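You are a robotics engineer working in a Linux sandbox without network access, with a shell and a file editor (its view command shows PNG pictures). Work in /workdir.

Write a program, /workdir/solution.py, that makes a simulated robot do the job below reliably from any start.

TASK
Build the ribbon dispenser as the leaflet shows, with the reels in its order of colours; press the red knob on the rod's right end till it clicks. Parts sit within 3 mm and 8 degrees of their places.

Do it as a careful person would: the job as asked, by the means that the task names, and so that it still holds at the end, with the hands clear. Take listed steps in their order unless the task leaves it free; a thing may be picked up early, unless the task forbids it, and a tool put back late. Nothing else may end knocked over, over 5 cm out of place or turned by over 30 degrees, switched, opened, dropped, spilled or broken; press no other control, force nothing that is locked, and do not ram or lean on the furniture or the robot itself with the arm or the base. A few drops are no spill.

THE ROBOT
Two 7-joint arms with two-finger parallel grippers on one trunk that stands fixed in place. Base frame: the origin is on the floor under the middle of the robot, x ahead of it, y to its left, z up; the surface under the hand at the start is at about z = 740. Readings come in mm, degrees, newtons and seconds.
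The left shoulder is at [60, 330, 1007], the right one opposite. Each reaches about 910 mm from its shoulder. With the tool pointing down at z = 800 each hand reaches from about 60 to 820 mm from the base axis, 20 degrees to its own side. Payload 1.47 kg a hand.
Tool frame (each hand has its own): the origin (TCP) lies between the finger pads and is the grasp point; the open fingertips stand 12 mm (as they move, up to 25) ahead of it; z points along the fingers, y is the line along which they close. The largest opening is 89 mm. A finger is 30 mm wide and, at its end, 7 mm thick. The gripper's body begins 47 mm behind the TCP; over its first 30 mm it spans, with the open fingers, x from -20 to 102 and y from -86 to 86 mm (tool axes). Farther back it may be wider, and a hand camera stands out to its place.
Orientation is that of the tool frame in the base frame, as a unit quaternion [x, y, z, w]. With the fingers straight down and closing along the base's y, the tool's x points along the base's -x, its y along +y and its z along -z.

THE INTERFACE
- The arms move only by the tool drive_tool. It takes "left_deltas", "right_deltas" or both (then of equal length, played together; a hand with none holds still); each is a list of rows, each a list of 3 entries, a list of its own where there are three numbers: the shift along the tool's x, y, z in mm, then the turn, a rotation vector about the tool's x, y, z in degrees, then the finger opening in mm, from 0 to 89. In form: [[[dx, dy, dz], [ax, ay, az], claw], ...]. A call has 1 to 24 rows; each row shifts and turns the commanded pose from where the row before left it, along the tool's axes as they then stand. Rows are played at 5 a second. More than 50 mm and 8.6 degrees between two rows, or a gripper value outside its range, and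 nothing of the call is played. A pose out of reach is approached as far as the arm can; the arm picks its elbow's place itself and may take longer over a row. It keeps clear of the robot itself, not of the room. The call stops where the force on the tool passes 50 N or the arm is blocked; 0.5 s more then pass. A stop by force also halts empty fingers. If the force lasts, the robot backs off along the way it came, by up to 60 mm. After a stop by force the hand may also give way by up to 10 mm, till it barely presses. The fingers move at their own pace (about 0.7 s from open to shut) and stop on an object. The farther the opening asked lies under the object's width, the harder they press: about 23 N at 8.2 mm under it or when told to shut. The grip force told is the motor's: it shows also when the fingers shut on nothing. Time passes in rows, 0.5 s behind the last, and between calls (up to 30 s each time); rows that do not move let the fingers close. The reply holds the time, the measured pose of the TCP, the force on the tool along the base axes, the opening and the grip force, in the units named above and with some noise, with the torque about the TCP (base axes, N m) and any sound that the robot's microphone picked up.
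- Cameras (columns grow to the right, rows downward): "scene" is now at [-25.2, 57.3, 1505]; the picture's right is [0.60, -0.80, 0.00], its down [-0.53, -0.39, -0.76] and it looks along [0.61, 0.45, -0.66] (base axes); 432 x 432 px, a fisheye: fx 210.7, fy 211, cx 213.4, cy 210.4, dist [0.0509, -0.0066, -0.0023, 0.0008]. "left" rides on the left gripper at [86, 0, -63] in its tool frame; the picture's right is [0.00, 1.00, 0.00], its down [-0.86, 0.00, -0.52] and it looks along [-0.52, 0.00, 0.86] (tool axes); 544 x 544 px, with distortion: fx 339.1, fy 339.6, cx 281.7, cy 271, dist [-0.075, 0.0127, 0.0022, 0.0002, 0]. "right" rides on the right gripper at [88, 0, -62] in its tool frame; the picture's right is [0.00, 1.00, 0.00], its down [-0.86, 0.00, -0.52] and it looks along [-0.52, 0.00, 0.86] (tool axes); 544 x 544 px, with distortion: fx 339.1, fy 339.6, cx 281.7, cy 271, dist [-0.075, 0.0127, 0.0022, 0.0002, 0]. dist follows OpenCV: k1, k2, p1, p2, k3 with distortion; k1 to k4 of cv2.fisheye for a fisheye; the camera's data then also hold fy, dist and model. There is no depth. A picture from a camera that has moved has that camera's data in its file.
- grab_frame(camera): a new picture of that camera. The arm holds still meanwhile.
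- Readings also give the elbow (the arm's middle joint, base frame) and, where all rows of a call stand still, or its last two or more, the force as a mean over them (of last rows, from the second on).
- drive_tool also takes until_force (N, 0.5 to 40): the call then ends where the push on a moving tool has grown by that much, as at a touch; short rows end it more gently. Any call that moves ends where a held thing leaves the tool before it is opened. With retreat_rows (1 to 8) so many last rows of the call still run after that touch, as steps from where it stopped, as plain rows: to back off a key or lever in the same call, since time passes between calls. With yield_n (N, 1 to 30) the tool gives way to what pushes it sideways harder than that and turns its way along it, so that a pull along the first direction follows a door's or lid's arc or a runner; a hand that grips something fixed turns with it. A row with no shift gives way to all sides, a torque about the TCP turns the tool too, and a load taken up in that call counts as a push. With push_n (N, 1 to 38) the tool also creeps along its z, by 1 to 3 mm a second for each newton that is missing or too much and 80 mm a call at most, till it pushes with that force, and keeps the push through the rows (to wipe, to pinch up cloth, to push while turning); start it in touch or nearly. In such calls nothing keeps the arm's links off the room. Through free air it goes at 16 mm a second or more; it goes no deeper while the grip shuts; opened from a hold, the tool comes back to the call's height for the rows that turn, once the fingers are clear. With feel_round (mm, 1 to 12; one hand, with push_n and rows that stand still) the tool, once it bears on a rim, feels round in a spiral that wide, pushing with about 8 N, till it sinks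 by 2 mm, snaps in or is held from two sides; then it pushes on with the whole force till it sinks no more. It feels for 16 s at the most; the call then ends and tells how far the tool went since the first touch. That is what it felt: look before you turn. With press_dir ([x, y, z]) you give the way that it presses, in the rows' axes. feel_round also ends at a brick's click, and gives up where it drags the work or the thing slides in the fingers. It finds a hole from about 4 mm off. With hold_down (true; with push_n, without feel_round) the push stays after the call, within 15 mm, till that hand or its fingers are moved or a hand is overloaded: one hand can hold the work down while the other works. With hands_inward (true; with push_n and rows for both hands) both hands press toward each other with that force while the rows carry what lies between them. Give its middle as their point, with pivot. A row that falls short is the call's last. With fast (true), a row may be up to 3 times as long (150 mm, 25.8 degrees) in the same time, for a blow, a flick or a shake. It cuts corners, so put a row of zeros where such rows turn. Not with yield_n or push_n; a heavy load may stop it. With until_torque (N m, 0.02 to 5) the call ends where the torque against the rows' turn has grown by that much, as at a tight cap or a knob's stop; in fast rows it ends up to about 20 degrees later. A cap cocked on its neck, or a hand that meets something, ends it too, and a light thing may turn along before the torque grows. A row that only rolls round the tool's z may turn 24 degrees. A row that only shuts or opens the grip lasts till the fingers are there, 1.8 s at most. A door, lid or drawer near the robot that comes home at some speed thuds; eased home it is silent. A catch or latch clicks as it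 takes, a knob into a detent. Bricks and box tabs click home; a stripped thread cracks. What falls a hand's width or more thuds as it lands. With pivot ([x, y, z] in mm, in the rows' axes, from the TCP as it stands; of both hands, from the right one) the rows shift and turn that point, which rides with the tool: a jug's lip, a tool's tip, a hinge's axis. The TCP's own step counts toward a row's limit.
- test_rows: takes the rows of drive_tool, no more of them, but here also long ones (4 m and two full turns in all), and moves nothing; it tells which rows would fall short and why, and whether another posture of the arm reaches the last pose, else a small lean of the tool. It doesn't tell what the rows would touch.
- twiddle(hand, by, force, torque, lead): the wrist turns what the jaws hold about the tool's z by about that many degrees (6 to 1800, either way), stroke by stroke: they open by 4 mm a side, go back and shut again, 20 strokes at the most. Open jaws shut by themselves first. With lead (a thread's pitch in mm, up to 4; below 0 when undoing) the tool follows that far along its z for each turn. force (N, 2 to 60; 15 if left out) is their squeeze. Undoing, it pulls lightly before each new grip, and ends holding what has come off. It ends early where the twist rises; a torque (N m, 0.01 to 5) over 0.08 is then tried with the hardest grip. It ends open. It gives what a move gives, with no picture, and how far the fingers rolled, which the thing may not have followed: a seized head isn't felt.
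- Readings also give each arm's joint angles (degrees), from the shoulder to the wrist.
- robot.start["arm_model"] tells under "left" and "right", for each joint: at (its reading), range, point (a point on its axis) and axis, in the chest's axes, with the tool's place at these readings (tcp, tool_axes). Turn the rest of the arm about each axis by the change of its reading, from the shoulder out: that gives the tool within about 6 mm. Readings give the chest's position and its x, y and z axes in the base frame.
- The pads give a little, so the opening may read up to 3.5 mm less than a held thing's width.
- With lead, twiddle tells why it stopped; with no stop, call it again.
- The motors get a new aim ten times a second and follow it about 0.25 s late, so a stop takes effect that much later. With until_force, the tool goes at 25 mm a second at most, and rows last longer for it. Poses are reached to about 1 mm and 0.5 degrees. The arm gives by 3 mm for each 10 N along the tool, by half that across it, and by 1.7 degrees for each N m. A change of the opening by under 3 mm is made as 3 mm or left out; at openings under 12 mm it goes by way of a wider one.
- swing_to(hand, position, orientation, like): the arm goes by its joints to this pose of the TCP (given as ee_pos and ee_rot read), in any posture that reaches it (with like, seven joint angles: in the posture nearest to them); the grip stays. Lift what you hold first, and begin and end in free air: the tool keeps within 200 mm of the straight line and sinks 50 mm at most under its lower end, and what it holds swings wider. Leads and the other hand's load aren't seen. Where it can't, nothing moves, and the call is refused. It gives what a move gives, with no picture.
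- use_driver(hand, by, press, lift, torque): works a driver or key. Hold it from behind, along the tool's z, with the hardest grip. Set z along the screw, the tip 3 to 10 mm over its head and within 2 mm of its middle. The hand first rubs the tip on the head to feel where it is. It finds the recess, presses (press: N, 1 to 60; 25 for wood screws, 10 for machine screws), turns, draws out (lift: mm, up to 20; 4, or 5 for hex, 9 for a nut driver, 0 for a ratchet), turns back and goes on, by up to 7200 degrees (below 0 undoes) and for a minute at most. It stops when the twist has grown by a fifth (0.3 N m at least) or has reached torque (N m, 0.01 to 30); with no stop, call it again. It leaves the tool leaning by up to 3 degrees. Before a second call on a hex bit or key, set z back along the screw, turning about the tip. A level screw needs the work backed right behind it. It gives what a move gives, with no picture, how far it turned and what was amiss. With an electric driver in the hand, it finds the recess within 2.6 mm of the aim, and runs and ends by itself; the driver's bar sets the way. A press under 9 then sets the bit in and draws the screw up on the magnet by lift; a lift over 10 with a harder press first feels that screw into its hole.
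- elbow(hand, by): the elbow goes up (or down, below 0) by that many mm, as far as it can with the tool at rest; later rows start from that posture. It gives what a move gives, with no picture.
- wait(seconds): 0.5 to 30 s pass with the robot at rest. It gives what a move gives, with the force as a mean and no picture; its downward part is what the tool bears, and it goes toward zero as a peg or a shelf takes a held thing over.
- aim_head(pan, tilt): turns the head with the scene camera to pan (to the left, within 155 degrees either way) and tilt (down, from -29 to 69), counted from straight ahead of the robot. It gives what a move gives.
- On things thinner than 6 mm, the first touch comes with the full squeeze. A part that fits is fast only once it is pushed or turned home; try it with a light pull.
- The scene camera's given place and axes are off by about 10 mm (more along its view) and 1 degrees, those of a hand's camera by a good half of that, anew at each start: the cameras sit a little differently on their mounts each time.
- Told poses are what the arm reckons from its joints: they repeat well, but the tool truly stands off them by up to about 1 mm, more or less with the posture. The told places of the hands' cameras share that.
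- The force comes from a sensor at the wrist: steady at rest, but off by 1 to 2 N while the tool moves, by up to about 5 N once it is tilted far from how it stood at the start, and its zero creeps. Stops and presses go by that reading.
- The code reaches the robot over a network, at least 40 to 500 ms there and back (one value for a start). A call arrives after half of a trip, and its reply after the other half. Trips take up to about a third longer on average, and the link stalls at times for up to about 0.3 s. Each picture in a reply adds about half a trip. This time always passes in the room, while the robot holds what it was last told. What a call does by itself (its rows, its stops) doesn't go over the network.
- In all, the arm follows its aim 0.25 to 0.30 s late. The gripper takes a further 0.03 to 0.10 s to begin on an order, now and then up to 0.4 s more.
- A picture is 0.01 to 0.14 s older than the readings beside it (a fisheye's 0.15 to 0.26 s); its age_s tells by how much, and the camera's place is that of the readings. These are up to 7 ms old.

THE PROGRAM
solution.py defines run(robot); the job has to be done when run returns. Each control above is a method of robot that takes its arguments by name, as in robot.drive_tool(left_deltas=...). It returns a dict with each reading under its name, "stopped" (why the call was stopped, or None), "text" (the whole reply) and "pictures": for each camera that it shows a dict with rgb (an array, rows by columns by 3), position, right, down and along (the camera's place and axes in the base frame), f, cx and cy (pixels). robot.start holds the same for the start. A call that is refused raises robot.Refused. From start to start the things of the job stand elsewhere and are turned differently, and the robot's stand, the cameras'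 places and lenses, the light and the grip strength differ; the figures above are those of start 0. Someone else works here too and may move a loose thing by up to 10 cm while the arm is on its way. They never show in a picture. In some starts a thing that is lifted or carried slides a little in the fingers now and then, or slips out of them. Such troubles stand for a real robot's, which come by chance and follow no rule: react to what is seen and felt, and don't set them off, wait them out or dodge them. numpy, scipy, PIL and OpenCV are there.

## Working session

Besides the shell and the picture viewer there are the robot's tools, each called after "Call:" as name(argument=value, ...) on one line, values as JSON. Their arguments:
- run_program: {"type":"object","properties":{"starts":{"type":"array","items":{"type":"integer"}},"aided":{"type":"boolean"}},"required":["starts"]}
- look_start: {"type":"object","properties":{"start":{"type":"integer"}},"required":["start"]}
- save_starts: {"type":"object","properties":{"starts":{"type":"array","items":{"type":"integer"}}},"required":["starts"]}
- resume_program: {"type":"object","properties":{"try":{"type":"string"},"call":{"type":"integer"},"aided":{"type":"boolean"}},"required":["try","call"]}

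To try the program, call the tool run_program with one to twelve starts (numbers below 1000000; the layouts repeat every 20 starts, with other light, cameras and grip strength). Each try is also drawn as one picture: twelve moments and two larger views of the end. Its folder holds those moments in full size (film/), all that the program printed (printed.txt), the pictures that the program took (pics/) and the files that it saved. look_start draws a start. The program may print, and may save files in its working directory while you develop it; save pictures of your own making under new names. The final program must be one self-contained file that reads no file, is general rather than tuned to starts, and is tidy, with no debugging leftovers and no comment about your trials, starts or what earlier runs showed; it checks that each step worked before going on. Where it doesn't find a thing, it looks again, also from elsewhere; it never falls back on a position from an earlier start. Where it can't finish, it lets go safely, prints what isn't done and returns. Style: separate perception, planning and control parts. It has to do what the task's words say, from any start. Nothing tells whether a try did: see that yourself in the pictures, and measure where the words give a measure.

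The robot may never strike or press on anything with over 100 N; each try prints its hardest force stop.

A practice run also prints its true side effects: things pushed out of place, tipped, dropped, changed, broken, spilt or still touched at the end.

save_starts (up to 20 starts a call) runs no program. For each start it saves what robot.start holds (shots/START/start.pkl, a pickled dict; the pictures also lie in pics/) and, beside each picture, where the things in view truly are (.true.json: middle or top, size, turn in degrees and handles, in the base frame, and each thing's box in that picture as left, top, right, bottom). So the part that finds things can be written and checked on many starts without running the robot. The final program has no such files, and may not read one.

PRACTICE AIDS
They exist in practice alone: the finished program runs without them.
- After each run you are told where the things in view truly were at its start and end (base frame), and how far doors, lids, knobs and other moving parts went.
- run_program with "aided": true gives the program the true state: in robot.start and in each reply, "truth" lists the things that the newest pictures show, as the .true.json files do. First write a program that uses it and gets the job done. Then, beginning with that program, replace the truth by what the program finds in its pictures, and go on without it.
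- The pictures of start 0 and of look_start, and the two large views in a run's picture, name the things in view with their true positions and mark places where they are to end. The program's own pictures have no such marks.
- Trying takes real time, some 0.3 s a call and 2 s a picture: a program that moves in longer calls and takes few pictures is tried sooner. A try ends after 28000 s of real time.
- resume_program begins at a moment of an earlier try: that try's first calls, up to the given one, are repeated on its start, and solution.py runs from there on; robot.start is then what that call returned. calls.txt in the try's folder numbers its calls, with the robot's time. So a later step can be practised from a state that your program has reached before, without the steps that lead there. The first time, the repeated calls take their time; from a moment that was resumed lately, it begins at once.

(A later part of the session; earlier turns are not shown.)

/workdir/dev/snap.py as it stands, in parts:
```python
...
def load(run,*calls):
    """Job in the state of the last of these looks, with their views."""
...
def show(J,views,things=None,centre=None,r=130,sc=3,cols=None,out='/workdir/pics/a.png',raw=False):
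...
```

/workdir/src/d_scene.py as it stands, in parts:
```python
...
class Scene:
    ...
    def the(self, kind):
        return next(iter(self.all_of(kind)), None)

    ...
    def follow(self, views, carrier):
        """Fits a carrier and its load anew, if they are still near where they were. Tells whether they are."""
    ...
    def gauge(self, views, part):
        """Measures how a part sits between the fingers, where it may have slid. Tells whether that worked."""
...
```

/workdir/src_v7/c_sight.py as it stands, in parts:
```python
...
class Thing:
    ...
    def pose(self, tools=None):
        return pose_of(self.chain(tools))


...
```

```bash
cd /workdir && grep -n "== fetch bar" runs/028_start95/log.txt; sed -n 478,508p runs/028_start95/log.txt | cut -c1-190; sed -n 546,575p runs/028_start95/log.txt | cut -c1-190; grep -h "gauge.* bar" runs/02[68]*/log.txt | cut -c1-110 | head -40
```

```text
470:[437 881] == fetch bar real 2389 cpu 174
543:[523 1044] == fetch bar real 2755 cpu 209
[442 891] sees [442] bar True [ 0.55 -0.58  0.01  0.   -0.05 -0.11] agree 0.49
[443 893]   l 3 {'until_force': 4.0} p [451.9 101.9 787.4] e [ 0.4  0.4  0.1  0.1 -0.1 -0.1] F [ 0.  -0.1 -0.3] w 21.6 
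[444 893] follow [444] rod holder True [483.6  96.2 740. ] yaw -99.9 moved [ 0.13 -0.1   0.03] agree 0.66 slack [-0.   -0.   -0.53 -0.02  0.02  0.  ]
[444 893] sees [444] bar True [ 0.35 -0.54 -0.02 -0.   -0.05 -0.1 ] agree 0.46
[445 895]   l 2 {'until_force': 10} p [450.7 101.6 784.6] e [-0.8  0.1  0.3 -0.4 -0.   0.1] F [ 0.  -0.5 -0.4] w 21.6 
[446 896]   l 2 {'until_force': 10} p [451.8 101.7 784.5] e [ 0.3  0.2  0.2  0.1 -0.1 -0.1] F [-0.1 -0.5 -0.4] w 21.6 
[447 898]   l 2 {'until_force': 4.0} p [451.8 101.6 784.6] e [ 0.3  0.1  0.3  0.1 -0.1 -0.1] F [ 0.1 -0.7 -0.3] w 21.6 
[448 899]   l 3  p [451.8 101.3 784.3] e [ 0.1 -0.3 -0.2  0.2  0.4  0.1] F [ 0.19 -0.41 -0.21] w 7.7 
[449 902]   l 10  p [451.7 101.1 791.2] e [-0.1 -0.3 -1.2  0.   0.1 -0.1] F [ 0.05 -0.3  -0.51] w 7.7 
[450 905]   l 10  p [452.  101.1 805.8] e [ 0.3 -0.1  0.3  0.   0.  -0. ] F [-0.08 -0.36 -0.73] w 7.7 
[451 906]   l 3  p [451.7 101.3 821.2] e [-0.2  0.2 -0.5  0.   0.  -0. ] F [-0.3  0.  -0.7] w 7.7 
[454 918]   l 37  p [560.8  57.2 846.4] e [-0.1 -0.5 -0.2  0.3  0.2 -0.3] F [-0.06 -0.51 -0.37] w 7.7 
[455 920]   l 5 {'until_force': 4.0} p [560.3  57.8 829.5] e [-0.6  0.1  0.9  0.3 -0.2  0.1] F [ 0.3 -0.4 -0.1] w 7.7 
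[457 924]   r 11  p [ 504.1 -103.2  938.8] e [-0.5 -0.2  0.5 -0.  -0.1  0.2] F [-1.21  0.17  1.57] w 88.3 
[459 924] follow [458, 459] board True [624.7  75.9 740. ] yaw -74.6 moved [-0.27  1.65 -0.28] agree 0.62 slack [ 0.12 -0.06 -0.06  0.07  0.01  0.04] [-0.14  0.12  0.24 -0.02 -0.06 -0.04]
[459 924] gauge [458, 459] bar True [-0.28  0.02  4.88  0.   -0.65 -0.14] agree 0.64 0.69
[460 928]   l 3 {'until_force': 4.0} p [565.6  59.5 824.9] e [ 0.6 -0.2 -0.  -0.4  0.1 -0.1] F [ 0.  -0.4 -0.4] w 7.7 
[461 932]   l 19 {'until_force': 4.0} p [585.1  64.7 794.7] e [-1.1 -0.8 17.8  0.1  0.1  0. ] F [-0.8 -0.8  0.3] w 7.7 STOP stopped in row 13 (left hand): the force on the tool changed by as
[462 935]   l 10  p [564.8  59.8 844.5] e [-0.2  0.1 -0.4  0.1  0.1  0. ] F [ 0.2 -0.3 -0.3] w 7.7 
[464 936]   l 3  p [564.6  59.7 843.1] e [-0.3 -0.1  0.6  0.1  0.1  0.1] F [ 0.13 -0.68 -0.27] w 7.7 
[465 938]   l 5 {'until_force': 4.0} p [565.1  60.2 824.4] e [ 0.2  0.4 -0.1 -0.4  0.2  0. ] F [-0.1 -0.7 -0.1] w 7.7 
[467 941]   r 3  p [ 504.4 -101.8  938.7] e [-0.7 -0.   0.4 -0.2 -0.1 -0.1] F [-1.22  0.06  1.75] w 88.3 
[469 941] follow [468, 469] board True [624.4  76.2 740. ] yaw -74.6 moved [-0.42 -0.09 -0.03] agree 0.62 slack [ 0.01 -0.12  0.07  0.07 -0.01  0.04] [-0.06  0.22  0.12 -0.02 -0.04 -0.03]
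[469 941] gauge [468, 469] bar True [-0.22  0.    5.14  0.   -0.94 -0.16] agree 0.66 0.68
[470 945]   l 2 {'until_force': 4.0} p [565.   60.1 824.3] e [-0.2  0.2 -0.3  0.1 -0.1 -0.2] F [-0.2 -0.4 -0.1] w 7.7 
[471 948]   l 19 {'until_force': 4.0} p [585.4  64.8 794.6] e [-1.  -1.  18.   0.1 -0.1 -0.2] F [-2.4 -0.4  1. ] w 7.7 STOP stopped in row 14 (left hand): the force on the tool changed by as
[472 951]   l 10  p [566.5  61.  844.1] e [ 1.3  1.1 -0.5 -0.1  0.   0. ] F [-0.1 -0.4 -0.4] w 7.7 
[474 953]   l 3  p [564.4  60.1 841.7] e [-0.5  0.1 -0.6 -0.2  0.   0. ] F [ 0.08 -0.49 -0.3 ] w 7.7 
[475 955]   l 5 {'until_force': 4.0} p [565.5  60.4 824.9] e [ 0.6  0.4  0.6 -0.2  0.   0. ] F [-0.1 -0.7 -0.2] w 7.7 
[477 957]   r 3  p [ 505.5 -101.6  938.8] e [-0.1  0.3  0.5  0.  -0.   0.1] F [-1.34 -0.01  1.73] w 88.3 
[479 957] follow [478, 479] board True [624.5  76.1 740. ] yaw -74.5 moved [ 0.07  0.14 -0.15] agree 0.63 slack [-0.03  0.05  0.04  0.02 -0.02  0.04] [ 0.07  0.09  0.15 -0.01 -0.04 -0.03]
[524 1052]   r 11  p [ 369.6 -421.4  979. ] e [-0.4 -1.4 -1.  -0.2  0.1  0.1] F [ 0.2 -0.2 -0.3] w 88.3 
[526 1057]   l 14  p [416.3 -33.2 835.6] e [ 0.7 -0.4 -0.7 -0.1  0.1 -0.2] F [ 0.11 -1.09 -0.45] w 88.3 
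[528 1059] sees [528] bar True [ 0.36 -0.52 -1.86 -0.02  1.33 -0.07] agree 0.67
[529 1062]   l 7 {'until_force': 4.0} p [416.  -33.6 781.7] e [ 0.5  0.6  0.1 -0.1 -0.1 -0.2] F [ 0.  -0.7 -0.6] w 21.6 
[530 1062] sees [530] bar True [-0.37 -0.73 -2.35  0.01  1.73 -0.02] agree 0.70
[531 1064]   l 3 {'until_force': 4.0} p [415.  -33.6 767. ] e [-0.  -0.2  0.   0.1 -0.1  0.1] F [-0.1 -0.4 -0.1] w 21.6 
[532 1064] sees [532] bar True [-0.6  -0.7  -2.29  0.02  2.07  0.  ] agree 0.50
[533 1066]   l 2 {'until_force': 4.0} p [415.1 -33.5 765.9] e [ 0.1 -0.3  1.9  0.1  0.3  0.2] F [-0.2 -0.4  0. ] w 21.6 STOP stopped in row 2 (left hand): the force on the tool changed by as
[534 1068]   l 4  p [415.8 -35.3 834. ] e [ 0.3 -0.1  0.1  0.1 -0.1  0.1] F [-0.1 -0.5 -0.7] w 21.6 
[534 1068] grasp left bar direct cost 24.4 tilt 2 w 8 22 hold [30.  0. 23.  0.  0.  0.]
[536 1070]   l 3  p [406.9  -6.4 837. ] e [-0.5  0.4 -0.7 -0.4  0.4 -0.4] F [-0.19 -0.14 -0.23] w 88.3 
[537 1070] sees [537] bar True [ 0.38 -0.33 -2.71  0.02  1.94 -0.  ] agree 0.70
[538 1074]   l 7 {'until_force': 4.0} p [407.7  -5.6 782.4] e [ 0.3  0.1  0.7  0.1  0.1 -0.2] F [-0.1 -0.5  0.1] w 22.3 
[539 1074] sees [539] bar True [-1.16 -0.55 -3.68  0.02  2.27  0.15] agree 0.71
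[540 1076]   l 3 {'until_force': 4.0} p [406.7  -3.9 769.6] e [ 0.   0.2  0.1  0.  -0.  -0. ] F [-0.1 -0.4  0.1] w 22.3 
[541 1076] sees [541] bar True [ 0.11 -0.6  -2.95  0.03  2.19  0.11] agree 0.69
[542 1078]   l 2 {'until_force': 10} p [406.5  -5.7 767.5] e [-0.5 -0.5  0.3  0.  -0.1 -0. ] F [-0.2 -0.6  0. ] w 22.3 
[543 1079]   l 2 {'until_force': 10} p [407.5  -5.2 767.1] e [ 0.5  0.  -0.1  0.  -0.1 -0. ] F [ 0.  -0.5 -0.3] w 22.3 
[544 1080]   l 2 {'until_force': 10} p [406.8  -5.8 766.8] e [-0.2 -0.6 -0.4  0.  -0.1 -0. ] F [ 0.  -0.5 -0.3] w 22.3 
[545 1081]   l 2 {'until_force': 10} p [406.8  -4.8 767. ] e [-0.2  0.4 -0.2  0.  -0.1 -0. ] F [ 0.2 -0.1  0.1] w 22.3 
[546 1082]   l 2 {'until_force': 4.0} p [406.9  -4.9 767.1] e [-0.1  0.3 -0.1  0.  -0.1 -0. ] F [0.  0.1 0.1] w 22.3 
[547 1084]   l 3  p [407.1  -5.2 767.3] e [ 0.2 -0.2  0.2  0.  -0.   0.6] F [-0.04 -0.26  0.14] w 7.9 
[548 1087]   l 10  p [406.7  -4.8 775. ] e [-0.3  0.3 -0.2  0.2  0.   0.2] F [-0.08 -0.19 -0.49] w 7.7 
[549 1089]   l 10  p [406.9  -5.3 789.1] e [ 0.1 -0.4  0.   0.1  0.   0. ] F [ 0.1  -0.59 -0.79] w 7.7 
[550 1091]   l 3  p [406.9  -4.8 805.4] e [0.  0.4 0.3 0.  0.  0. ] F [-0.1 -0.5 -0.6] w 7.7 
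[553 1100]   l 34  p [568.3  30.6 847.8] e [-0.4  0.8 -1.   0.3 -0.1 -0.2] F [ 0.   -0.56 -0.41] w 7.7 
[555 1104]   l 5 {'until_force': 4.0} p [568.9  30.  830.2] e [ 0.2  0.2 -0.6 -0.  -0.  -0.2] F [-0.2 -0.4 -0.5] w 7.7 
[558 1112]   r 27  p [623.3 -58.  946.4] e [-1.1  0.4  1.6  0.1  0.1 -0.3] F [0.53 0.52 0.9 ] w 88.3 
[560 1112] follow [559, 560] board True [623.8  75.2 740. ] yaw -74.2 moved [ 0.79 -1.01  0.43] agree 0.74 slack [ 0.23  0.23 -0.   -0.03  0.   -0.02] [ 0.23 -0.01  0.38  0.02 -0.03 -0.02]
[560 1112] gauge [559, 560] bar True [-1.08  0.12  3.86 -0.    2.32 -0.16] agree 0.58 0.58
[469 802] gauge [468, 469] bar True [ 0.09  0.03  0.09 -0.   -0.01 -0.07] agree 0.70 0.70
[461 760] gauge [460, 461] bar True [ 0.09  0.07 -0.46  0.    1.36  0.19] agree 0.63 0.51
[465 822] gauge [464, 465] bar True [ 0.56  0.1   0.73 -0.    0.57 -0.06] agree 0.61 0.52
[571 989] gauge [570, 571] bar True [-2.71 -0.24  3.09 -0.   -0.12  0.21] agree 0.36 0.72
[493 906] gauge [492, 493] bar True [-3.24 -0.01  2.78 -0.    1.15 -0.01] agree 0.41 0.72
[459 763] gauge [458, 459] bar True [-0.42 -0.03  0.84 -0.   -0.13  0.1 ] agree 0.62 0.61
[464 1011] gauge [463, 464] bar True [-0.13 -0.01  0.48 -0.    0.33 -0.01] agree 0.56 0.69
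[456 897] gauge [455, 456] bar True [ 0.09 -0.11  0.83 -0.    0.3  -0.2 ] agree 0.69 0.71
[458 875] gauge [457, 458] bar True [-2.82 -0.05  1.55 -0.    1.99 -0.03] agree 0.43 0.75
[516 923] gauge [515, 516] bar True [-0.16  0.13 -0.78 -0.    2.32 -0.12] agree 0.66 0.54
[488 996] gauge [487, 488] bar True [-0.25  0.02 -2.48 -0.    0.55 -0.29] agree 0.60 0.45
[478 794] gauge [477, 478] bar True [-0.68 -0.08  3.96  0.    0.46  0.07] agree 0.29 0.68
[448 862] gauge [447, 448] bar True [ 0.71 -0.08  2.14 -0.   -0.07  0.03] agree 0.43 0.75
[470 803] gauge [469, 470] bar True [-0.39  0.03  2.65 -0.    0.61  0.1 ] agree 0.65 0.77
[469 902] gauge [468, 469] bar True [-0.08  0.06  3.51  0.   -0.03 -0.24] agree 0.56 0.73
[441 808] gauge [440, 441] bar True [-0.23  0.12  0.36 -0.   -0.62 -0.3 ] agree 0.72 0.59
[473 842] gauge [472, 473] bar True [ 0.81 -0.    0.77  0.    0.86  0.14] agree 0.66 0.69
[465 882] gauge [464, 465] bar True [ 0.53  0.03  0.23  0.    0.94 -0.18] agree 0.47 0.72
[459 924] gauge [458, 459] bar True [-0.28  0.02  4.88  0.   -0.65 -0.14] agree 0.64 0.69
[469 941] gauge [468, 469] bar True [-0.22  0.    5.14  0.   -0.94 -0.16] agree 0.66 0.68
[479 957] gauge [478, 479] bar True [-0.13  0.02  6.29 -0.   -1.97 -0.16] agree 0.72 0.71
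[489 973] gauge [488, 489] bar True [-0.06 -0.01  5.74 -0.   -1.94 -0.17] agree 0.68 0.70
[499 989] gauge [498, 499] bar True [-0.17 -0.    6.39 -0.   -1.88 -0.18] agree 0.69 0.72
[560 1112] gauge [559, 560] bar True [-1.08  0.12  3.86 -0.    2.32 -0.16] agree 0.58 0.58
[460 799] gauge [459, 460] bar True [-2.9  -0.01 -0.43  0.    2.18  0.08] agree 0.59 0.49
[474 823] gauge [473, 474] bar True [ 0.32 -0.08  2.49 -0.    4.01  0.05] agree 0.70 0.38
[468 925] gauge [467, 468] bar True [ 0.34 -0.02  3.37  0.   -0.02  0.09] agree 0.47 0.74
[596 1222] gauge [595, 596] bar True [-0.14  0.    2.15  0.   -1.11 -0.06] agree 0.64 0.75
[512 941] gauge [511, 512] bar True [-0.07  0.11  1.42 -0.    0.71 -0.01] agree 0.63 0.55
```

```bash
cd /workdir && cat src/e_planning.py
```

```text
# ---------------------------------------------------------------------------
# Planning: grasps, vantages, routes, and a site for the board
# ---------------------------------------------------------------------------

OPEN = 89.0
SHOULDER = {"left": np.array([60.0, 330.0, 1007.0]), "right": np.array([60.0, -330.0, 1007.0])}
SIDE = {"left": 1.0, "right": -1.0}
OTHER = {"left": "right", "right": "left"}
UPPER_ARM, FOREARM = 298.0, 354.0
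FINGERS_DOWN = turn(y=180)
FACING = -90.0                  # the board's yaw when its front is turned to the robot
MOST_TILT = 62.0                # of a tool that takes or places something
CRAMPED = 40.0                  # a grasp that costs this much would touch something else
HOPELESS = 150.0                # a grasp that costs this much is not tried
MEETING = np.array([430.0, 0.0, 190.0])     # where a part is handed on, over the table


def pointing(yaw, lean=0.0):
    """The tool pointing down, its camera on the side opposite to the yaw; a lean lifts the camera."""
    return turn(z=yaw) @ turn(y=lean) @ FINGERS_DOWN


def looking_at(point, distance, yaw, pitch):
    """The tool's pose for its camera to look at a point, toward the yaw and pitched from straight down."""
    tool = pointing(yaw, 31.1 - pitch)
    camera = tool @ CAMERA_MOUNT
    return shift(*(np.asarray(point) - distance * camera[:3, 2] - camera[:3, 3])) @ tool


def raised(pose, height):
    return shift(z=height) @ pose


def backed(tool, distance):
    return tool @ shift(z=-distance)


def tilt(tool):
    return angle_between(tool[:3, 2], -UP)


def heading(tool):
    _, _, z, w = Rotation.from_matrix(tool[:3, :3] @ FINGERS_DOWN[:3, :3]).as_quat()
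    return wrap(2 * np.degrees(np.arctan2(z, w)))


def bearing(hand, tool):
    offset = tool[:3, 3] - SHOULDER[hand]
    return np.degrees(np.arctan2(offset[1], offset[0]))


def winding(hand, tool):
    """About how far the last joint is turned from one of its stops; the other is at 360."""
    return (SIDE[hand] * (heading(tool) - bearing(hand, tool))) % 360.0


def wrist(hand, tool):
    flange = carry(tool, [0, 0, -247])
    inward = SHOULDER[hand] - flange
    return flange + 76 * unit(inward - (inward @ tool[:3, 2]) * tool[:3, 2])


def high_elbow(hand, tool):
    """Where the elbow is when it is held as high as it can be."""
    end = wrist(hand, tool)
    span = min(np.linalg.norm(end - SHOULDER[hand]), UPPER_ARM + FOREARM - 1)
    along = unit(end - SHOULDER[hand])
    run = (span ** 2 + UPPER_ARM ** 2 - FOREARM ** 2) / (2 * span)
    return SHOULDER[hand] + run * along + np.sqrt(max(UPPER_ARM ** 2 - run ** 2, 0)) * unit(UP - along[2] * along)


def forearm(hand, tool):
    end = wrist(hand, tool)
    return Box([-52, -52, -50], [52, 52, FOREARM], frame(end, UP, high_elbow(hand, tool) - end))


def strain(hand, tool):
    """A cost for poses near the end of the arm's reach or of the last joint's travel, or with the wrist straight."""
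    end = wrist(hand, tool)
    stretch, bend = np.linalg.norm(end - SHOULDER[hand]), angle_between(end - high_elbow(hand, tool), tool[:3, 2])
    excess = (stretch - 595) / 10, (abs(winding(hand, tool) - 180) - 135) / 7, (32 - bend) / 4
    return sum(max(over, 0) ** 2 for over in excess)


def closeness(gap, wish):
    """A cost for a gap that is narrower than wished."""
    return 8 * (max(wish - gap, 0) / wish) ** 2 + (CRAMPED - 5 * gap if gap < 0.3 else 0)


def track(hand, start, wound, goals, step=40.0):
    """The poses, one for each row, that lead through the goals. The tool turns the way that its last joint allows."""
    poses = []
    for goal in goals:
        rewound = winding(hand, goal)
        if abs(wrap(rewound - wound)) < 20:
            rewound = wound + wrap(rewound - wound)
        yaw, spin = heading(start), SIDE[hand] * (rewound - wound) + bearing(hand, goal) - bearing(hand, start)
        first = shift(*-start[:3, 3]) @ start @ inverse(pointing(yaw))
        last = shift(*-goal[:3, 3]) @ goal @ inverse(pointing(yaw + spin))
        move = goal[:3, 3] - start[:3, 3]
        count = int(np.ceil(max(np.linalg.norm(move) / step, (abs(spin) + apart(first, last)[1]) / 8, 1)))
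        for share in np.arange(1, count + 1) / count:
            lean = blend(first, last, share)
            poses.append(shift(*(start[:3, 3] + share * move)) @ lean @ pointing(yaw + spin * share))
        poses.append(poses[-1])
        start, wound = goal, rewound
    return poses


def hand_skin(opening, *others):
    """Points on a hand, and on its fingers also at other openings."""
    return np.vstack([box.skin(5.0 if i < 4 else 14.0) for i, box in enumerate(hand_boxes(opening))]
                     + [box.skin(5.0) for other in others for box in hand_boxes(other)[:4]])


class Grip:
    """How a kind of thing is held: the opening before, its width, the opening after, the tool's poses on it with
    their costs, the turns of the thing that make no difference, how it may slide in the fingers, and its weight."""

    def __init__(self, opening, width, release, holds, ways, play=LOOSE, weight=0.2):
        self.opening, self.width, self.release = opening, width, release
        self.holds = sorted(holds, key=lambda option: option[0])
        self.ways, self.play, self.weight = np.array(ways), play, weight


def holds(point, pasts, width, yaws, leans=(0,), side=np.eye(4), extra=0.0):
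    """Poses of the tool whose fingertips go past a point by some distance, each with a cost; the deeper the better.
    The tool comes from above, or from where side turns that."""
    return [(extra + abs(lean) / 40 + (max(pasts) - past) / 2,
             backed(shift(*point) @ side @ pointing(yaw, lean), fingertip(width) - past))
            for past in pasts for yaw in yaws for lean in leans]


AS_IS = [np.eye(4)]
EITHER_FACE = [np.eye(4), HALF_TURN]
ROLLED = [turn(x=angle) for angle in np.arange(0, 360, 7.5)]
ROLLED_EITHER_END = ROLLED + [HALF_TURN @ way for way in ROLLED]
PLATE_PLAY = (0.15, 3, 3, 5, 0.4, 0.4)
PLATE_LEANS = (0, 12, 24, 36, -12, -24, -36)
ROD_HEAD = (ROD_NECK - 1.5 - FINGER_HALF, 0, 0)
KNOB_HOLDS = [(price, shift(1.5 + FINGER_HALF - KNOB_HALF + back) @ hold) for yaw, extra in ((180, 0), (0, 8))
              for back, past, dearer in ((0, 9, 0), (0, 6, 3), (7, 6, 12))
              for price, hold in holds((0, 0, 0), (past,), 22, (yaw,), extra=extra + dearer)]
# A knob that stands on its bore is taken aslant, with a corner of each finger pointing at the table.
KNOB_HOLDS += [(12, hold @ shift(FINGER_HALF))
               for _, hold in holds((1 - KNOB_HALF, 0, 0), (0,), 22, (180,), (-35, -45))]
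BAR_HOLDS = [hold for x in (0, -30, 30) for past, extra in ((4.5, 0), (1.8, 8))
             for hold in holds((x, 0, 0), (past,), 8, (0,), extra=extra + abs(x) / 8)]
GRIPS = {
    "board": Grip(58, 44, 58, holds((0, SLOT_Y, 15), (0,), 44, (0, 180)), AS_IS, weight=3.0),
    "cheek": Grip(24, 6, 18, holds((0, 0, 42), (20, 16, 12, 4), 6, (-90, 90), PLATE_LEANS), AS_IS, PLATE_PLAY),
    "divider": Grip(24, 6, 18, holds((0, 0, 42), (20, 16, 12, 4), 6, (-90,), PLATE_LEANS), EITHER_FACE, PLATE_PLAY),
    "reel": Grip(70, 56, 66, holds((0, 0, 0), (22, 17, 12, 7), 56, (0,), (0, 10, 20, -10, -20)), ROLLED_EITHER_END,
                 (3, 0.2, 3, 0, 5, 0.7), 1.0),
    "rod": Grip(36, 22, 36, holds(ROD_HEAD, (20, 14, 9), 22, (0,)) + holds(ROD_HEAD, (14, 9), 22, (180,), extra=10),
                ROLLED, (3, 1.2, 5, 0, 3, 0.7), 0.35),
    "knob": Grip(29, 22, 36, KNOB_HOLDS, ROLLED, (3, 0.2, 3, 0, 5, 1)),
    "bar": Grip(22, 8, 13, BAR_HOLDS, ROLLED_EITHER_END, (3, 0.2, 3, 0, 3, 0.5), 0.6),
}
BAR_WAYS = np.array([turn(x=35) @ way for way in EITHER_FACE])      # the hand leans away from the reels

# Where a part that lies badly can be pinched: the point between the fingers, the ways across, the width, how far the
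# fingertips go past the point, and a cost, which is high where little room is left for the other hand to take over.
THROUGH, SIDEWAYS, UPRIGHT = np.eye(3)[:, None]
RADIAL = [way[:3, 1] for way in ROLLED[:24:2]]
PLATE_PINCHES = [((0, 0, 27), UPRIGHT, 54, (6, 2, 0.5), 6), ((0, 0, 7), THROUGH, 6, (7, 0), 0),
                 ((0, 0, 30), THROUGH, 6, (7, 0), 6)]
PINCHES = {
    "cheek": [((0, -15, 12.3), SIDEWAYS, 74, (6, 2, 0.5), 0), ((0, -42, 20), UPRIGHT, 18.7, (6, 2, 0.5), 0),
              ((0, -42, 16), THROUGH, 6, (7, 0), 2)] + PLATE_PINCHES,
    "divider": [((0, 0, z), SIDEWAYS, 44, (6, 2, 0.5), price) for z, price in ((7, 0), (12, 2))] + PLATE_PINCHES,
    "reel": [((0, 0, 0), RADIAL, 56, (7, 0), 0), ((0, 0, 0), THROUGH, 22, (-8, -16), 6)],
    "rod": [((x, 0, 0), RADIAL, 8, (3.5, 1.5), price) for x, price in ((25, 0), (70, 1), (-30, 6))],
    "knob": [((-3, 0, 0), RADIAL, 22, (0,), 10), ((0, 0, 0), RADIAL, 22, (7, 3), 16),
             ((0, 0, 0), THROUGH, 19, (7, 3), 16)],
    "bar": [((x, 0, 0), RADIAL, 8, (4.5, 1.8), 0) for x in (-64, 64)],
}


def rescues(part):
    """Grips for a part that lies badly, from above as far as its pose allows."""
    up = part.pose()[2, :3]
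    for room, (point, ways, width, pasts, price) in itertools.product((14, 6), PINCHES[part.kind]):
        for across in ways:
            if abs(up @ across) < 0.75:
                side = frame((0, 0, 0), np.cross(across, up), up - (up @ across) * across)
                options = holds(point, pasts, width, (0, 180), (0, 20, -20, 40, -40), side, price + (14 - room) / 3)
                options = [(cost + abs(x) / 4, hold @ shift(x)) for cost, hold in options for x in (0, 6, -6, 12, -12)]
                yield Grip(min(width + room, OPEN), width, min(width + 10, OPEN), options, AS_IS,
                           weight=GRIPS[part.kind].weight)


def fits(part, hold, width):
    """Whether a hand with this hold on a part meets nothing of it but what it is to grip."""
    points = carry(inverse(hold), part.shape.points)
    return min(box.gap(points).min() for box in hand_boxes(width + 1)) > -0.1


def beside(part, first, widths, handovers):
    """Those of the handovers that leave room for a hand with this first hold, the dearer the less they leave."""
    boxes = [box.at(first) for width in widths for box in hand_boxes(width)]
    for price, way, hold in handovers:
        if angle_between(first[:3, 2], (way @ hold)[:3, 2]) < 2 * MOST_TILT:
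            points = carry(way @ hold, hand_skin(GRIPS[part.kind].opening))
            if all(box.gap(points).min() > 1 for box in boxes):
                yield price + closeness(min(box.gap(points).min() for box in boxes), 10), way, hold


class Planner:
    """Chooses poses and ways that keep clear of what the scene holds. The stance tells how the hands stand."""

    def __init__(self, scene, stance):
        self.scene, self.stance = scene, stance
        self.balked = []        # poses of a tool at which taking something has failed

    def held_by(self, hand):
        return next((thing for thing in self.scene.things if thing.parent == hand), None)

    def fixtures(self, without=()):
        """Boxes about the table, the leaflets and all that is not in a hand."""
        boxes = [Box([-2000, -2000, -50], [2000, 2000, 0], self.scene.table.pose())]
        boxes += [LEAFLET.at(pose) for pose in self.scene.leaflets]
        for thing in self.scene.things:
            if thing not in without and not thing.in_hand():
                boxes += [box.at(thing.pose()) for box in thing.shape.boxes]
        return boxes

    def arm_boxes(self, hand):
        tool, held = self.stance.aim[hand], self.held_by(hand)
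        boxes = [box.at(tool, 6.0) for box in hand_boxes(self.stance.width(hand))] + [forearm(hand, tool)]
        return boxes + ([box.at(tool @ held.link.pose) for box in held.shape.boxes] if held else [])

    def body(self, opening, held=None):
        """Points on a hand and on what it holds, in the tool frame."""
        points = hand_skin(round(opening))
        return np.vstack([points, carry(held.link.pose, held.shape.skin)]) if held else points

    @staticmethod
    def gaps(hand, tool, body, boxes):
        """How far a hand at this pose, with its forearm, stays from each box; far counts as 40."""
        points = np.vstack([carry(tool, body), forearm(hand, tool).centreline()])
        radii = np.r_[np.zeros(len(body)), np.full(len(points) - len(body), 55.0)]
        gaps = np.full(len(boxes), 40.0)
        rough = points[::12]
        for i, box in enumerate(boxes):
            if box.gap(rough).min() < 130:
                gaps[i] = min((box.gap(points) - radii).min(), 40.0)
        return gaps

    def cost(self, hand, tool, body, boxes, wish=8.0):
        return strain(hand, tool) + closeness(self.gaps(hand, tool, body, boxes).min(), wish)

    def best_way(self, hand, pose, ways, hold, body, boxes, bound=np.inf):
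        """The cost, and the turn of the thing at this pose, with which a hold on it suits the hand best."""
        tools, best = pose @ ways @ hold, (bound, None)
        for i in np.argsort(tools[:, 2, 2]):
            price = tilt(tools[i]) / 15
            if tilt(tools[i]) > MOST_TILT or price >= best[0]:
                break
            price += sum(12 * np.exp(-sum(apart(tools[i], tool)) / 25) for tool in self.balked)
            for back, share in ((0, 1.0), (9, 0.3), (30, 0.2), (60, 0.3)):
                if price + share * strain(hand, backed(tools[i], back)) >= best[0]:
                    break
                price += share * self.cost(hand, backed(tools[i], back), body, boxes)
            else:
                best = min(best, (price, ways[i]), key=lambda option: option[0])
        return best

    def place_way(self, hand, part, place, hold, bound=np.inf):
        grip = GRIPS[part.kind]
        ways, without = grip.ways, [part]
        if part.kind == "bar":
            ways, without = BAR_WAYS, [part] + self.scene.all_of("reel")
        pose = self.scene.the("board").pose() @ place
        return self.best_way(hand, pose, ways, hold, hand_skin(grip.release), self.fixtures(without), bound)

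    def grasp(self, hand, part, grips, sequel, bound):
        """The cost, the grip, the turn of the part and the hold on it that are best, with the cost of their sequel."""
        best, boxes = (bound, None, None, None), self.fixtures([part])
        for grip in grips:
            body = hand_skin(grip.opening, grip.width)
            for price, hold in grip.holds:
                if price >= best[0]:
                    break
                cost, way = self.best_way(hand, part.pose(), grip.ways, hold, body, boxes, best[0] - price)
                if way is not None:
                    cost += price + sequel(grip, hold, best[0] - price - cost) + 1e-6
                    best = min(best, (cost, grip, way, hold), key=lambda option: option[0])
        return best

    def direct(self, hand, part, place, bound=HOPELESS):
        """The grasp that best suits both taking a part and putting it in its place."""
        return self.grasp(hand, part, [GRIPS[part.kind]],
                          lambda _, hold, left: self.place_way(hand, part, place, hold, left)[0], bound)

    def rescue(self, hand, part, handovers, bound=HOPELESS):
        """The best grasp for just taking a part up; if it can be, such that one of the handovers can follow."""
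        def sequel(grip, hold, _):
            if not fits(part, hold, grip.width):
                return np.inf
            return 25 if handovers and not any(beside(part, hold, (grip.width, grip.release), handovers)) else 0

        return self.grasp(hand, part, rescues(part), sequel, bound)

    def handovers(self, taker, part, place):
        """Costs, turns of a part and holds with which a hand could take it over and put it in its place."""
        grip = GRIPS[part.kind]
        priced = [(price + self.place_way(taker, part, place, hold, 20.0)[0], hold) for price, hold in grip.holds]
        return [(price, way, hold) for price, hold in priced if price < 20
                for way in grip.ways[::max(1, len(grip.ways) // 24)]]

    def meetings(self, giver, opening, part, handovers):
        """Ways to hand a part on, the best first: the giver's pose, the taker's turn of the part and its hold."""
        taker, first, options = OTHER[giver], inverse(part.link.pose), []
        for price, way, hold in beside(part, first, (self.stance.width(giver), opening), handovers):
            second = way @ hold
            across = backed(second, 150)[:3, 3] - backed(first, 150)[:3, 3]
            between = inverse(frame(part.shape.middle, across, first[:3, 2] + second[:3, 2]))
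            for yaw in range(-60, 61, 20):
                pose = frame(MEETING + self.scene.height * UP, turn(z=yaw)[:3, 1] * SIDE[taker], -UP) @ between
                cost = (price + abs(yaw) / 20 + abs(tilt(pose @ first) - 45) / 15
                        + strain(giver, pose @ first) + strain(taker, pose @ second))
                options.append((cost, pose @ first, way, hold))
        return [option[1:] for option in sorted(options, key=lambda option: option[0])]

    def drag(self, part):
        """The hand and its two poses for drawing a part into the open, with the shut fingers pressed on it."""
        pose, boxes, best = part.pose(), self.fixtures([part])[1:], (np.inf, None, None, None)
        points, middle = carry(pose, part.shape.points), carry(pose, part.shape.core.mean(axis=0))

        def room(move):
            gaps = np.min([box.gap(points + move) for box in boxes], axis=0)
            return gaps.min(), np.minimum(gaps, 40).mean()

        for yaw, length in itertools.product(range(0, 360, 20), (25, 45, 65)):
            move = length * turn(z=yaw)[:3, 0]
            squeeze = min(room(0)[0], 0) - min(room(move * share)[0] for share in (0.25, 0.5, 0.75, 1))
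            price = 2 * max(squeeze, 0) + room(0)[1] - room(move)[1] + length / 60
            price += 10 * (not self.scene.bare((middle + move)[None] * [1, 1, 0] + self.scene.height * UP)[0])
            for hand, spin in itertools.product(HANDS, range(0, 360, 45)) if price < best[0] else []:
                tool = backed(shift(*middle[:2], points[:, 2].max()) @ pointing(spin), fingertip(0))
                cost = price + sum(self.cost(hand, shift(*move * share) @ tool, hand_skin(0), boxes)
                                   for share in (0, 0.5, 1))
                best = min(best, (cost, hand, tool, shift(*move) @ tool), key=lambda option: option[0])
        return best[1:]

    def clear_spot(self, hand):
        """The tool's pose for setting down what it holds on bare table, where both hands can get at it. A round thing
        is laid on its side."""
        held, tool = self.held_by(hand), self.stance.aim[hand]
        body = self.body(self.stance.width(hand), held)

        def awkward(pose):
            fall = carry(pose @ held.link.pose, held.shape.points)[:, 2].min() - carry(pose, body)[:, 2].min()
            return abs((pose @ held.link.pose)[2, 0]) + fall / 40 + max(tilt(pose) - 45, 0) / 5 + tilt(pose) / 500

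        if held.shape.flanks:
            tool = min((tool @ turn(y=angle) for angle in range(-90, 91, 5)), key=awkward)
        middle = carry(tool @ held.link.pose, held.shape.middle)
        tool = shift(-middle[0], -middle[1], self.scene.height - carry(tool, body)[:, 2].min()) @ tool
        boxes, around = self.fixtures()[1:], Box([-50, -50, 0], [50, 50, 0]).lattice(25.0) + self.scene.height * UP

        def cost(spot):
            over = shift(*spot + (self.scene.height + 20) * UP)
            return (self.cost(hand, shift(*spot) @ tool, body, boxes, 40) + np.linalg.norm((spot - MEETING)[:2]) / 150
                    + sum(strain(either, over @ pointing(180)) for either in HANDS) / 4
                    + 30 * (1 - self.scene.bare(around + spot).mean()))

        return shift(*min(Box([340, -300, 0], [620, 300, 0]).lattice(20.0), key=cost)) @ tool

    def route(self, hand, goal, opening):
        """The poses of a clear way to the goal, and by how much it falls short of being clear."""
        start, wound, held = self.stance.aim[hand], self.stance.wound(hand), self.held_by(hand)
        body = self.body(self.stance.width(hand), held)
        if not held and abs(opening - self.stance.width(hand)) > 3:
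            body = np.vstack([body, self.body(opening)])
        fixtures, arm = self.fixtures(), self.arm_boxes(OTHER[hand])
        boxes = fixtures + arm
        room, step = (24.0, 25.0) if held else (13.0, 40.0)
        wanted = np.minimum(np.minimum(self.gaps(hand, start, body, boxes), room) - 1, np.r_[
            self.gaps(hand, goal, body, fixtures) - 1, np.full(len(arm), 5.0)])
        if (self.gaps(hand, goal, body, boxes) < wanted).any():
            return [], np.inf
        best = ([], np.inf)
        for vias in self.detours(hand, start, goal):
            poses, short = track(hand, start, wound, vias + [goal], step), 0.0
            for gaps in self.gaps_along(hand, [start] + poses, body, boxes):
                short = max(short, (wanted - gaps).max())
                if short >= best[1]:
                    break
            best = min(best, (poses, short), key=lambda option: option[1])
            if short <= 0:
                break
        return best

    def gaps_along(self, hand, poses, body, boxes):
        """The gaps at the poses, and between them where something is near."""
        before = self.gaps(hand, poses[0], body, boxes)
        for a, b in zip(poses, poses[1:]):
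            after = self.gaps(hand, b, body, boxes)
            yield after
            if before.min() + after.min() < 60 and sum(apart(a, b)) > 8:
                yield from (self.gaps(hand, blend(a, b, share), body, boxes) for share in (0.5, 0.25, 0.75))
            before = after

    @staticmethod
    def detours(hand, start, goal):
        """Lists of poses to pass, the shortest ways first."""
        yield []
        top = max(start[2, 3], goal[2, 3])
        for rise, back, out in sorted(itertools.product((0, 18, 40, 75, 130), (0, 40, 90), (0, 90)), key=sum):
            over = [raised(pose, top + rise - pose[2, 3]) for pose in (start, goal)]
            aside = [shift(-back, SIDE[hand] * out) @ pose for pose in over] if back or out else []
            yield over[:1] + aside + over[1:]

    @staticmethod
    def standoff(part, hold, opening):
        """How far back from a hold on a part the fingertips are clear of it."""
        return max(fingertip(opening) - carry(inverse(hold), part.shape.skin)[:, 2].min(), 0.0) + 6

    def rest(self, hand, others):
        """A pose high at the hand's own side, out of the way of these poses of the other, and wound much as it is."""
        side = max(420, *(SIDE[hand] * pose[1, 3] + 330 for pose in others))
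        tool = shift(370, SIDE[hand] * side, self.scene.height + 240)
        wound = np.clip(self.stance.wound(hand), 60, 300)
        return tool @ pointing(bearing(hand, tool) + SIDE[hand] * wound)

    def vantages(self, hand, sample, points, wishes):
        """Poses for a hand to see the points, the best first, of wishes that give cost, distance, yaw and pitch."""
        boxes = self.fixtures() + self.arm_boxes(OTHER[hand])
        wishes, priced, given = sorted(wishes, reverse=True), [], []
        while wishes or priced:
            if wishes and not (priced and priced[-1][0] <= wishes[-1][0]):
                price, *where = wishes.pop()
                tool = looking_at(points.mean(axis=0), *where)
                view = sample.moved({hand: tool, OTHER[hand]: self.stance.aim[OTHER[hand]]},
                                    {hand: OPEN, OTHER[hand]: self.stance.width(OTHER[hand])})
                price += self.cost(hand, tool, hand_skin(OPEN), boxes, wish=25.0)
                price += 12 * (1 - view.shows(points, self.scene.things).mean())
                priced = sorted(priced + [(price, tool)], key=lambda option: -option[0])
                continue
            tool = priced.pop()[1]
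            if all(sum(apart(tool, other)) > 45 for other in given):
                given.append(tool)
                yield tool

    def site(self):
        """The pose on the table at which the board is best built on; its present one if that will do."""
        board = self.scene.the("board")
        here = board.pose()
        boxes = self.fixtures([board] + self.scene.load(board))[1:]
        leaflets = boxes[:len(self.scene.leaflets)]
        footprint = Box([-92, -45, 0], [92, 45, 0]).lattice(15.0)
        axle = shift(0, SLOT_Y, AXLE_Z + 14)

        def cost(pose):
            gap = min(box.gap(carry(pose, board.shape.skin)).min() for box in boxes)
            total = (max(18 - gap, 0) / 4) ** 2 + (100 if gap < 4 else 0) + (wrap(yaw_of(pose) - FACING) / 18) ** 2
            total += strain("right", pose @ SLOTS[0] @ shift(z=110) @ pointing(-90, 12))
            total += strain("left", pose @ BAYS[-1] @ shift(z=70) @ pointing(0, -5))
            for hand, x, yaw in (("left", -275, 0), ("left", -98, 0), ("right", 125, 180)):
                total += self.cost(hand, pose @ axle @ shift(x) @ pointing(yaw), hand_skin(36), leaflets, 20.0)
            return total

        if cost(here) < 3:
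            return here
        sites = [shift(x, y) @ shift(*here[:3, 3]) @ turn(z=FACING + yaw)
                 for x in range(-60, 61, 15) for y in range(-60, 61, 20) for yaw in range(-24, 25, 8)]
        sites = [pose for pose in sites if min(box.gap(carry(pose, footprint)).min() for box in boxes) > 4]
        ranked = sorted(((cost(pose) + apart(pose, here)[0] / 60 + 1.5, pose) for pose in sites), key=lambda o: o[0])
        for price, pose in ranked:
            if price > cost(here):
                break
            spots = carry(pose, footprint)
            if (self.scene.bare(spots) | (board.shape.hull.at(here).gap(spots) < 12)).mean() > 0.93:
                return pose
        return here
```

```bash
cd /workdir && for r in runs/02[68]_start*/; do echo -n "$(basename $r) "; grep -A6 "gauge.* bar True" $r/log.txt | grep -E "gauge|STOP|l 1[0-9] \{|r 1[0-9] \{|[lr] 2[0-9] \{" | head -3 | sed -E 's/.*bar True//; s/.*\] e /  e /; s/STOP.*//; s/ w [0-9.]+//' | tr '\n' ' '; echo; done
```

```text
026_start62  [ 0.09  0.03  0.09 -0.   -0.01 -0.07] agree 0.70 0.70   e [ 0.1  0.8  2.   0.   0.3 -0.3] F [-0.3  0.   1.3]  
026_start65  [ 0.09  0.07 -0.46  0.    1.36  0.19] agree 0.63 0.51   e [ 0.5  0.6  3.3 -0.3 -0.4 -0.6] F [ 0.6 -0.1  0. ]  
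026_start66  [ 0.56  0.1   0.73 -0.    0.57 -0.06] agree 0.61 0.52   e [ 0.  -0.3  2.6 -0.4  0.4  0.1] F [0.3 0.7 1.7]  
026_start67  [-2.71 -0.24  3.09 -0.   -0.12  0.21] agree 0.36 0.72   e [0.8 0.8 4.3 0.1 0.1 0.1] F [0.  0.9 0.8]  
026_start68  [-3.24 -0.01  2.78 -0.    1.15 -0.01] agree 0.41 0.72   e [ 0.2 -0.5 14.4 -0.2  0.  -0. ] F [-0.5  0.  -0.3]    e [-0.9  0.5  4.4 -0.1  0.1 -0. ] F [-0.7 -0.1  0.7]  
026_start69  [-0.42 -0.03  0.84 -0.   -0.13  0.1 ] agree 0.62 0.61   e [-0.2  0.4  3.4 -0.3  0.3 -0.1] F [-0.3 -0.3  0.5]  
026_start70  [-0.13 -0.01  0.48 -0.    0.33 -0.01] agree 0.56 0.69   e [ 0.5 -0.2  2.3  0.3  0.5 -0.1] F [-1.2  0.9  0.2]  
026_start71  [ 0.09 -0.11  0.83 -0.    0.3  -0.2 ] agree 0.69 0.71   e [ 0.1 -0.3  2.4 -0.   0.   0.1] F [-0.9  0.3  2.5]  
026_start72  [-2.82 -0.05  1.55 -0.    1.99 -0.03] agree 0.43 0.75   e [ 0.  -0.   4.7  0.2  0.6  0.1] F [-0.8  0.3  1.1]  
026_start73  [-0.16  0.13 -0.78 -0.    2.32 -0.12] agree 0.66 0.54   e [ 0.3  0.5  1.3 -0.1  0.4  0. ] F [2.3 0.7 0.6]  
026_start74  [-0.25  0.02 -2.48 -0.    0.55 -0.29] agree 0.60 0.45   e [ 1.2  0.4 10.2  0.2  0.1  0. ] F [ 0.   0.9 -0.8]    e [0.3 0.1 2.1 0.4 0.4 0. ] F [-0.1  1.1 -0.2]  
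026_start75  [-0.68 -0.08  3.96  0.    0.46  0.07] agree 0.29 0.68   e [ 0.7 -0.3  5.2  0.1  0.3 -0.1] F [ 0.5  0.4 -0.4]    e [ 0.9 -0.7  4.7 -0.   0.4 -0.1] F [0.9 0.3 0.5]  
028_start88  [ 0.71 -0.08  2.14 -0.   -0.07  0.03] agree 0.43 0.75   e [-0.3  1.2  4.3  0.3  0.5  0.2] F [-1.2 -0.3  0.9]  
028_start89  [-0.39  0.03  2.65 -0.    0.61  0.1 ] agree 0.65 0.77   e [ 0.3  0.6  2.4 -0.4  0.6  0.4] F [-0.4  0.7  0.4]  
028_start90 
028_start91  [-0.08  0.06  3.51  0.   -0.03 -0.24] agree 0.56 0.73   e [0.1 0.2 4.7 0.3 0.1 0.3] F [-0.9 -0.6  0.8]  
028_start92  [-0.23  0.12  0.36 -0.   -0.62 -0.3 ] agree 0.72 0.59   e [-0.2 -0.5  3.2 -0.   0.1 -0. ] F [ 0.6 -0.3  0.2]  
028_start93  [ 0.81 -0.    0.77  0.    0.86  0.14] agree 0.66 0.69   e [ 0.  -0.2  2.3 -0.   0.4 -0.1] F [ 1. -1.  3.]  
028_start94  [ 0.53  0.03  0.23  0.    0.94 -0.18] agree 0.47 0.72   e [ 0.  -0.5  2.8 -0.   0.5 -0.2] F [-0.9  1.1 -0.5]  
028_start95  [-0.28  0.02  4.88  0.   -0.65 -0.14] agree 0.64 0.69   e [-1.1 -0.8 17.8  0.1  0.1  0. ] F [-0.8 -0.8  0.3]   [-0.22  0.    5.14  0.   -0.94 -0.16] agree 0.66 0.68 
028_start96  [-2.9  -0.01 -0.43  0.    2.18  0.08] agree 0.59 0.49   e [ 0.8  0.  10.   0.1  0.  -0.2] F [ 0.4  0.4 -0.5]    e [ 0.5 -0.4  9.1  0.3 -0.  -0.4] F [1.5 1.1 0.5]  
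028_start97  [ 0.34 -0.02  3.37  0.   -0.02  0.09] agree 0.47 0.74   e [-0.4  0.3 10.8 -0.1  0.6  0.1] F [-0.8 -0.9  0.4]    e [ 0.3  0.   5.2  0.1  0.1 -0.1] F [-0.5 -1.2  0.3]  
028_start98  [-0.14  0.    2.15  0.   -1.11 -0.06] agree 0.64 0.75   e [-0.3  0.1  5.4  0.3  0.2 -0.2] F [ 1.1 -0.8  0. ]    e [ 0.5  0.3  4.5 -0.1  0.  -0.2] F [ 1.4 -0.6  0.8]  
028_start99  [-0.07  0.11  1.42 -0.    0.71 -0.01] agree 0.63 0.55   e [ 0.1  1.2  3.9 -0.4  0.3  0.2] F [ 0.4 -0.4  1.2]  
```

```bash
cd /workdir && cat > dev/t20.py <<'EOF'
exec(open('/workdir/dev/snap.py').read())
J,views=load('028_start95',468,469); S=J.scene
bar=S.the('bar')
J2,v2=load('028_start95',458,459)
S.follow(views,S.the('board')); S.gauge(views,bar)
print([(t['name'],np.round(t['centre'],1)) for t in J.truth if 'bar' in t['name']], bar.pose(views[0].tools)[:3,3])
show(J,views,[bar],centre=bar.pose(views[0].tools)[:3,3],r=170,sc=3)
EOF
OMP_NUM_THREADS=1 python3 dev/t20.py
```

```text
[('guide bar', array([575.,  64., 808.]))] [573.03  61.95 811.63]
```

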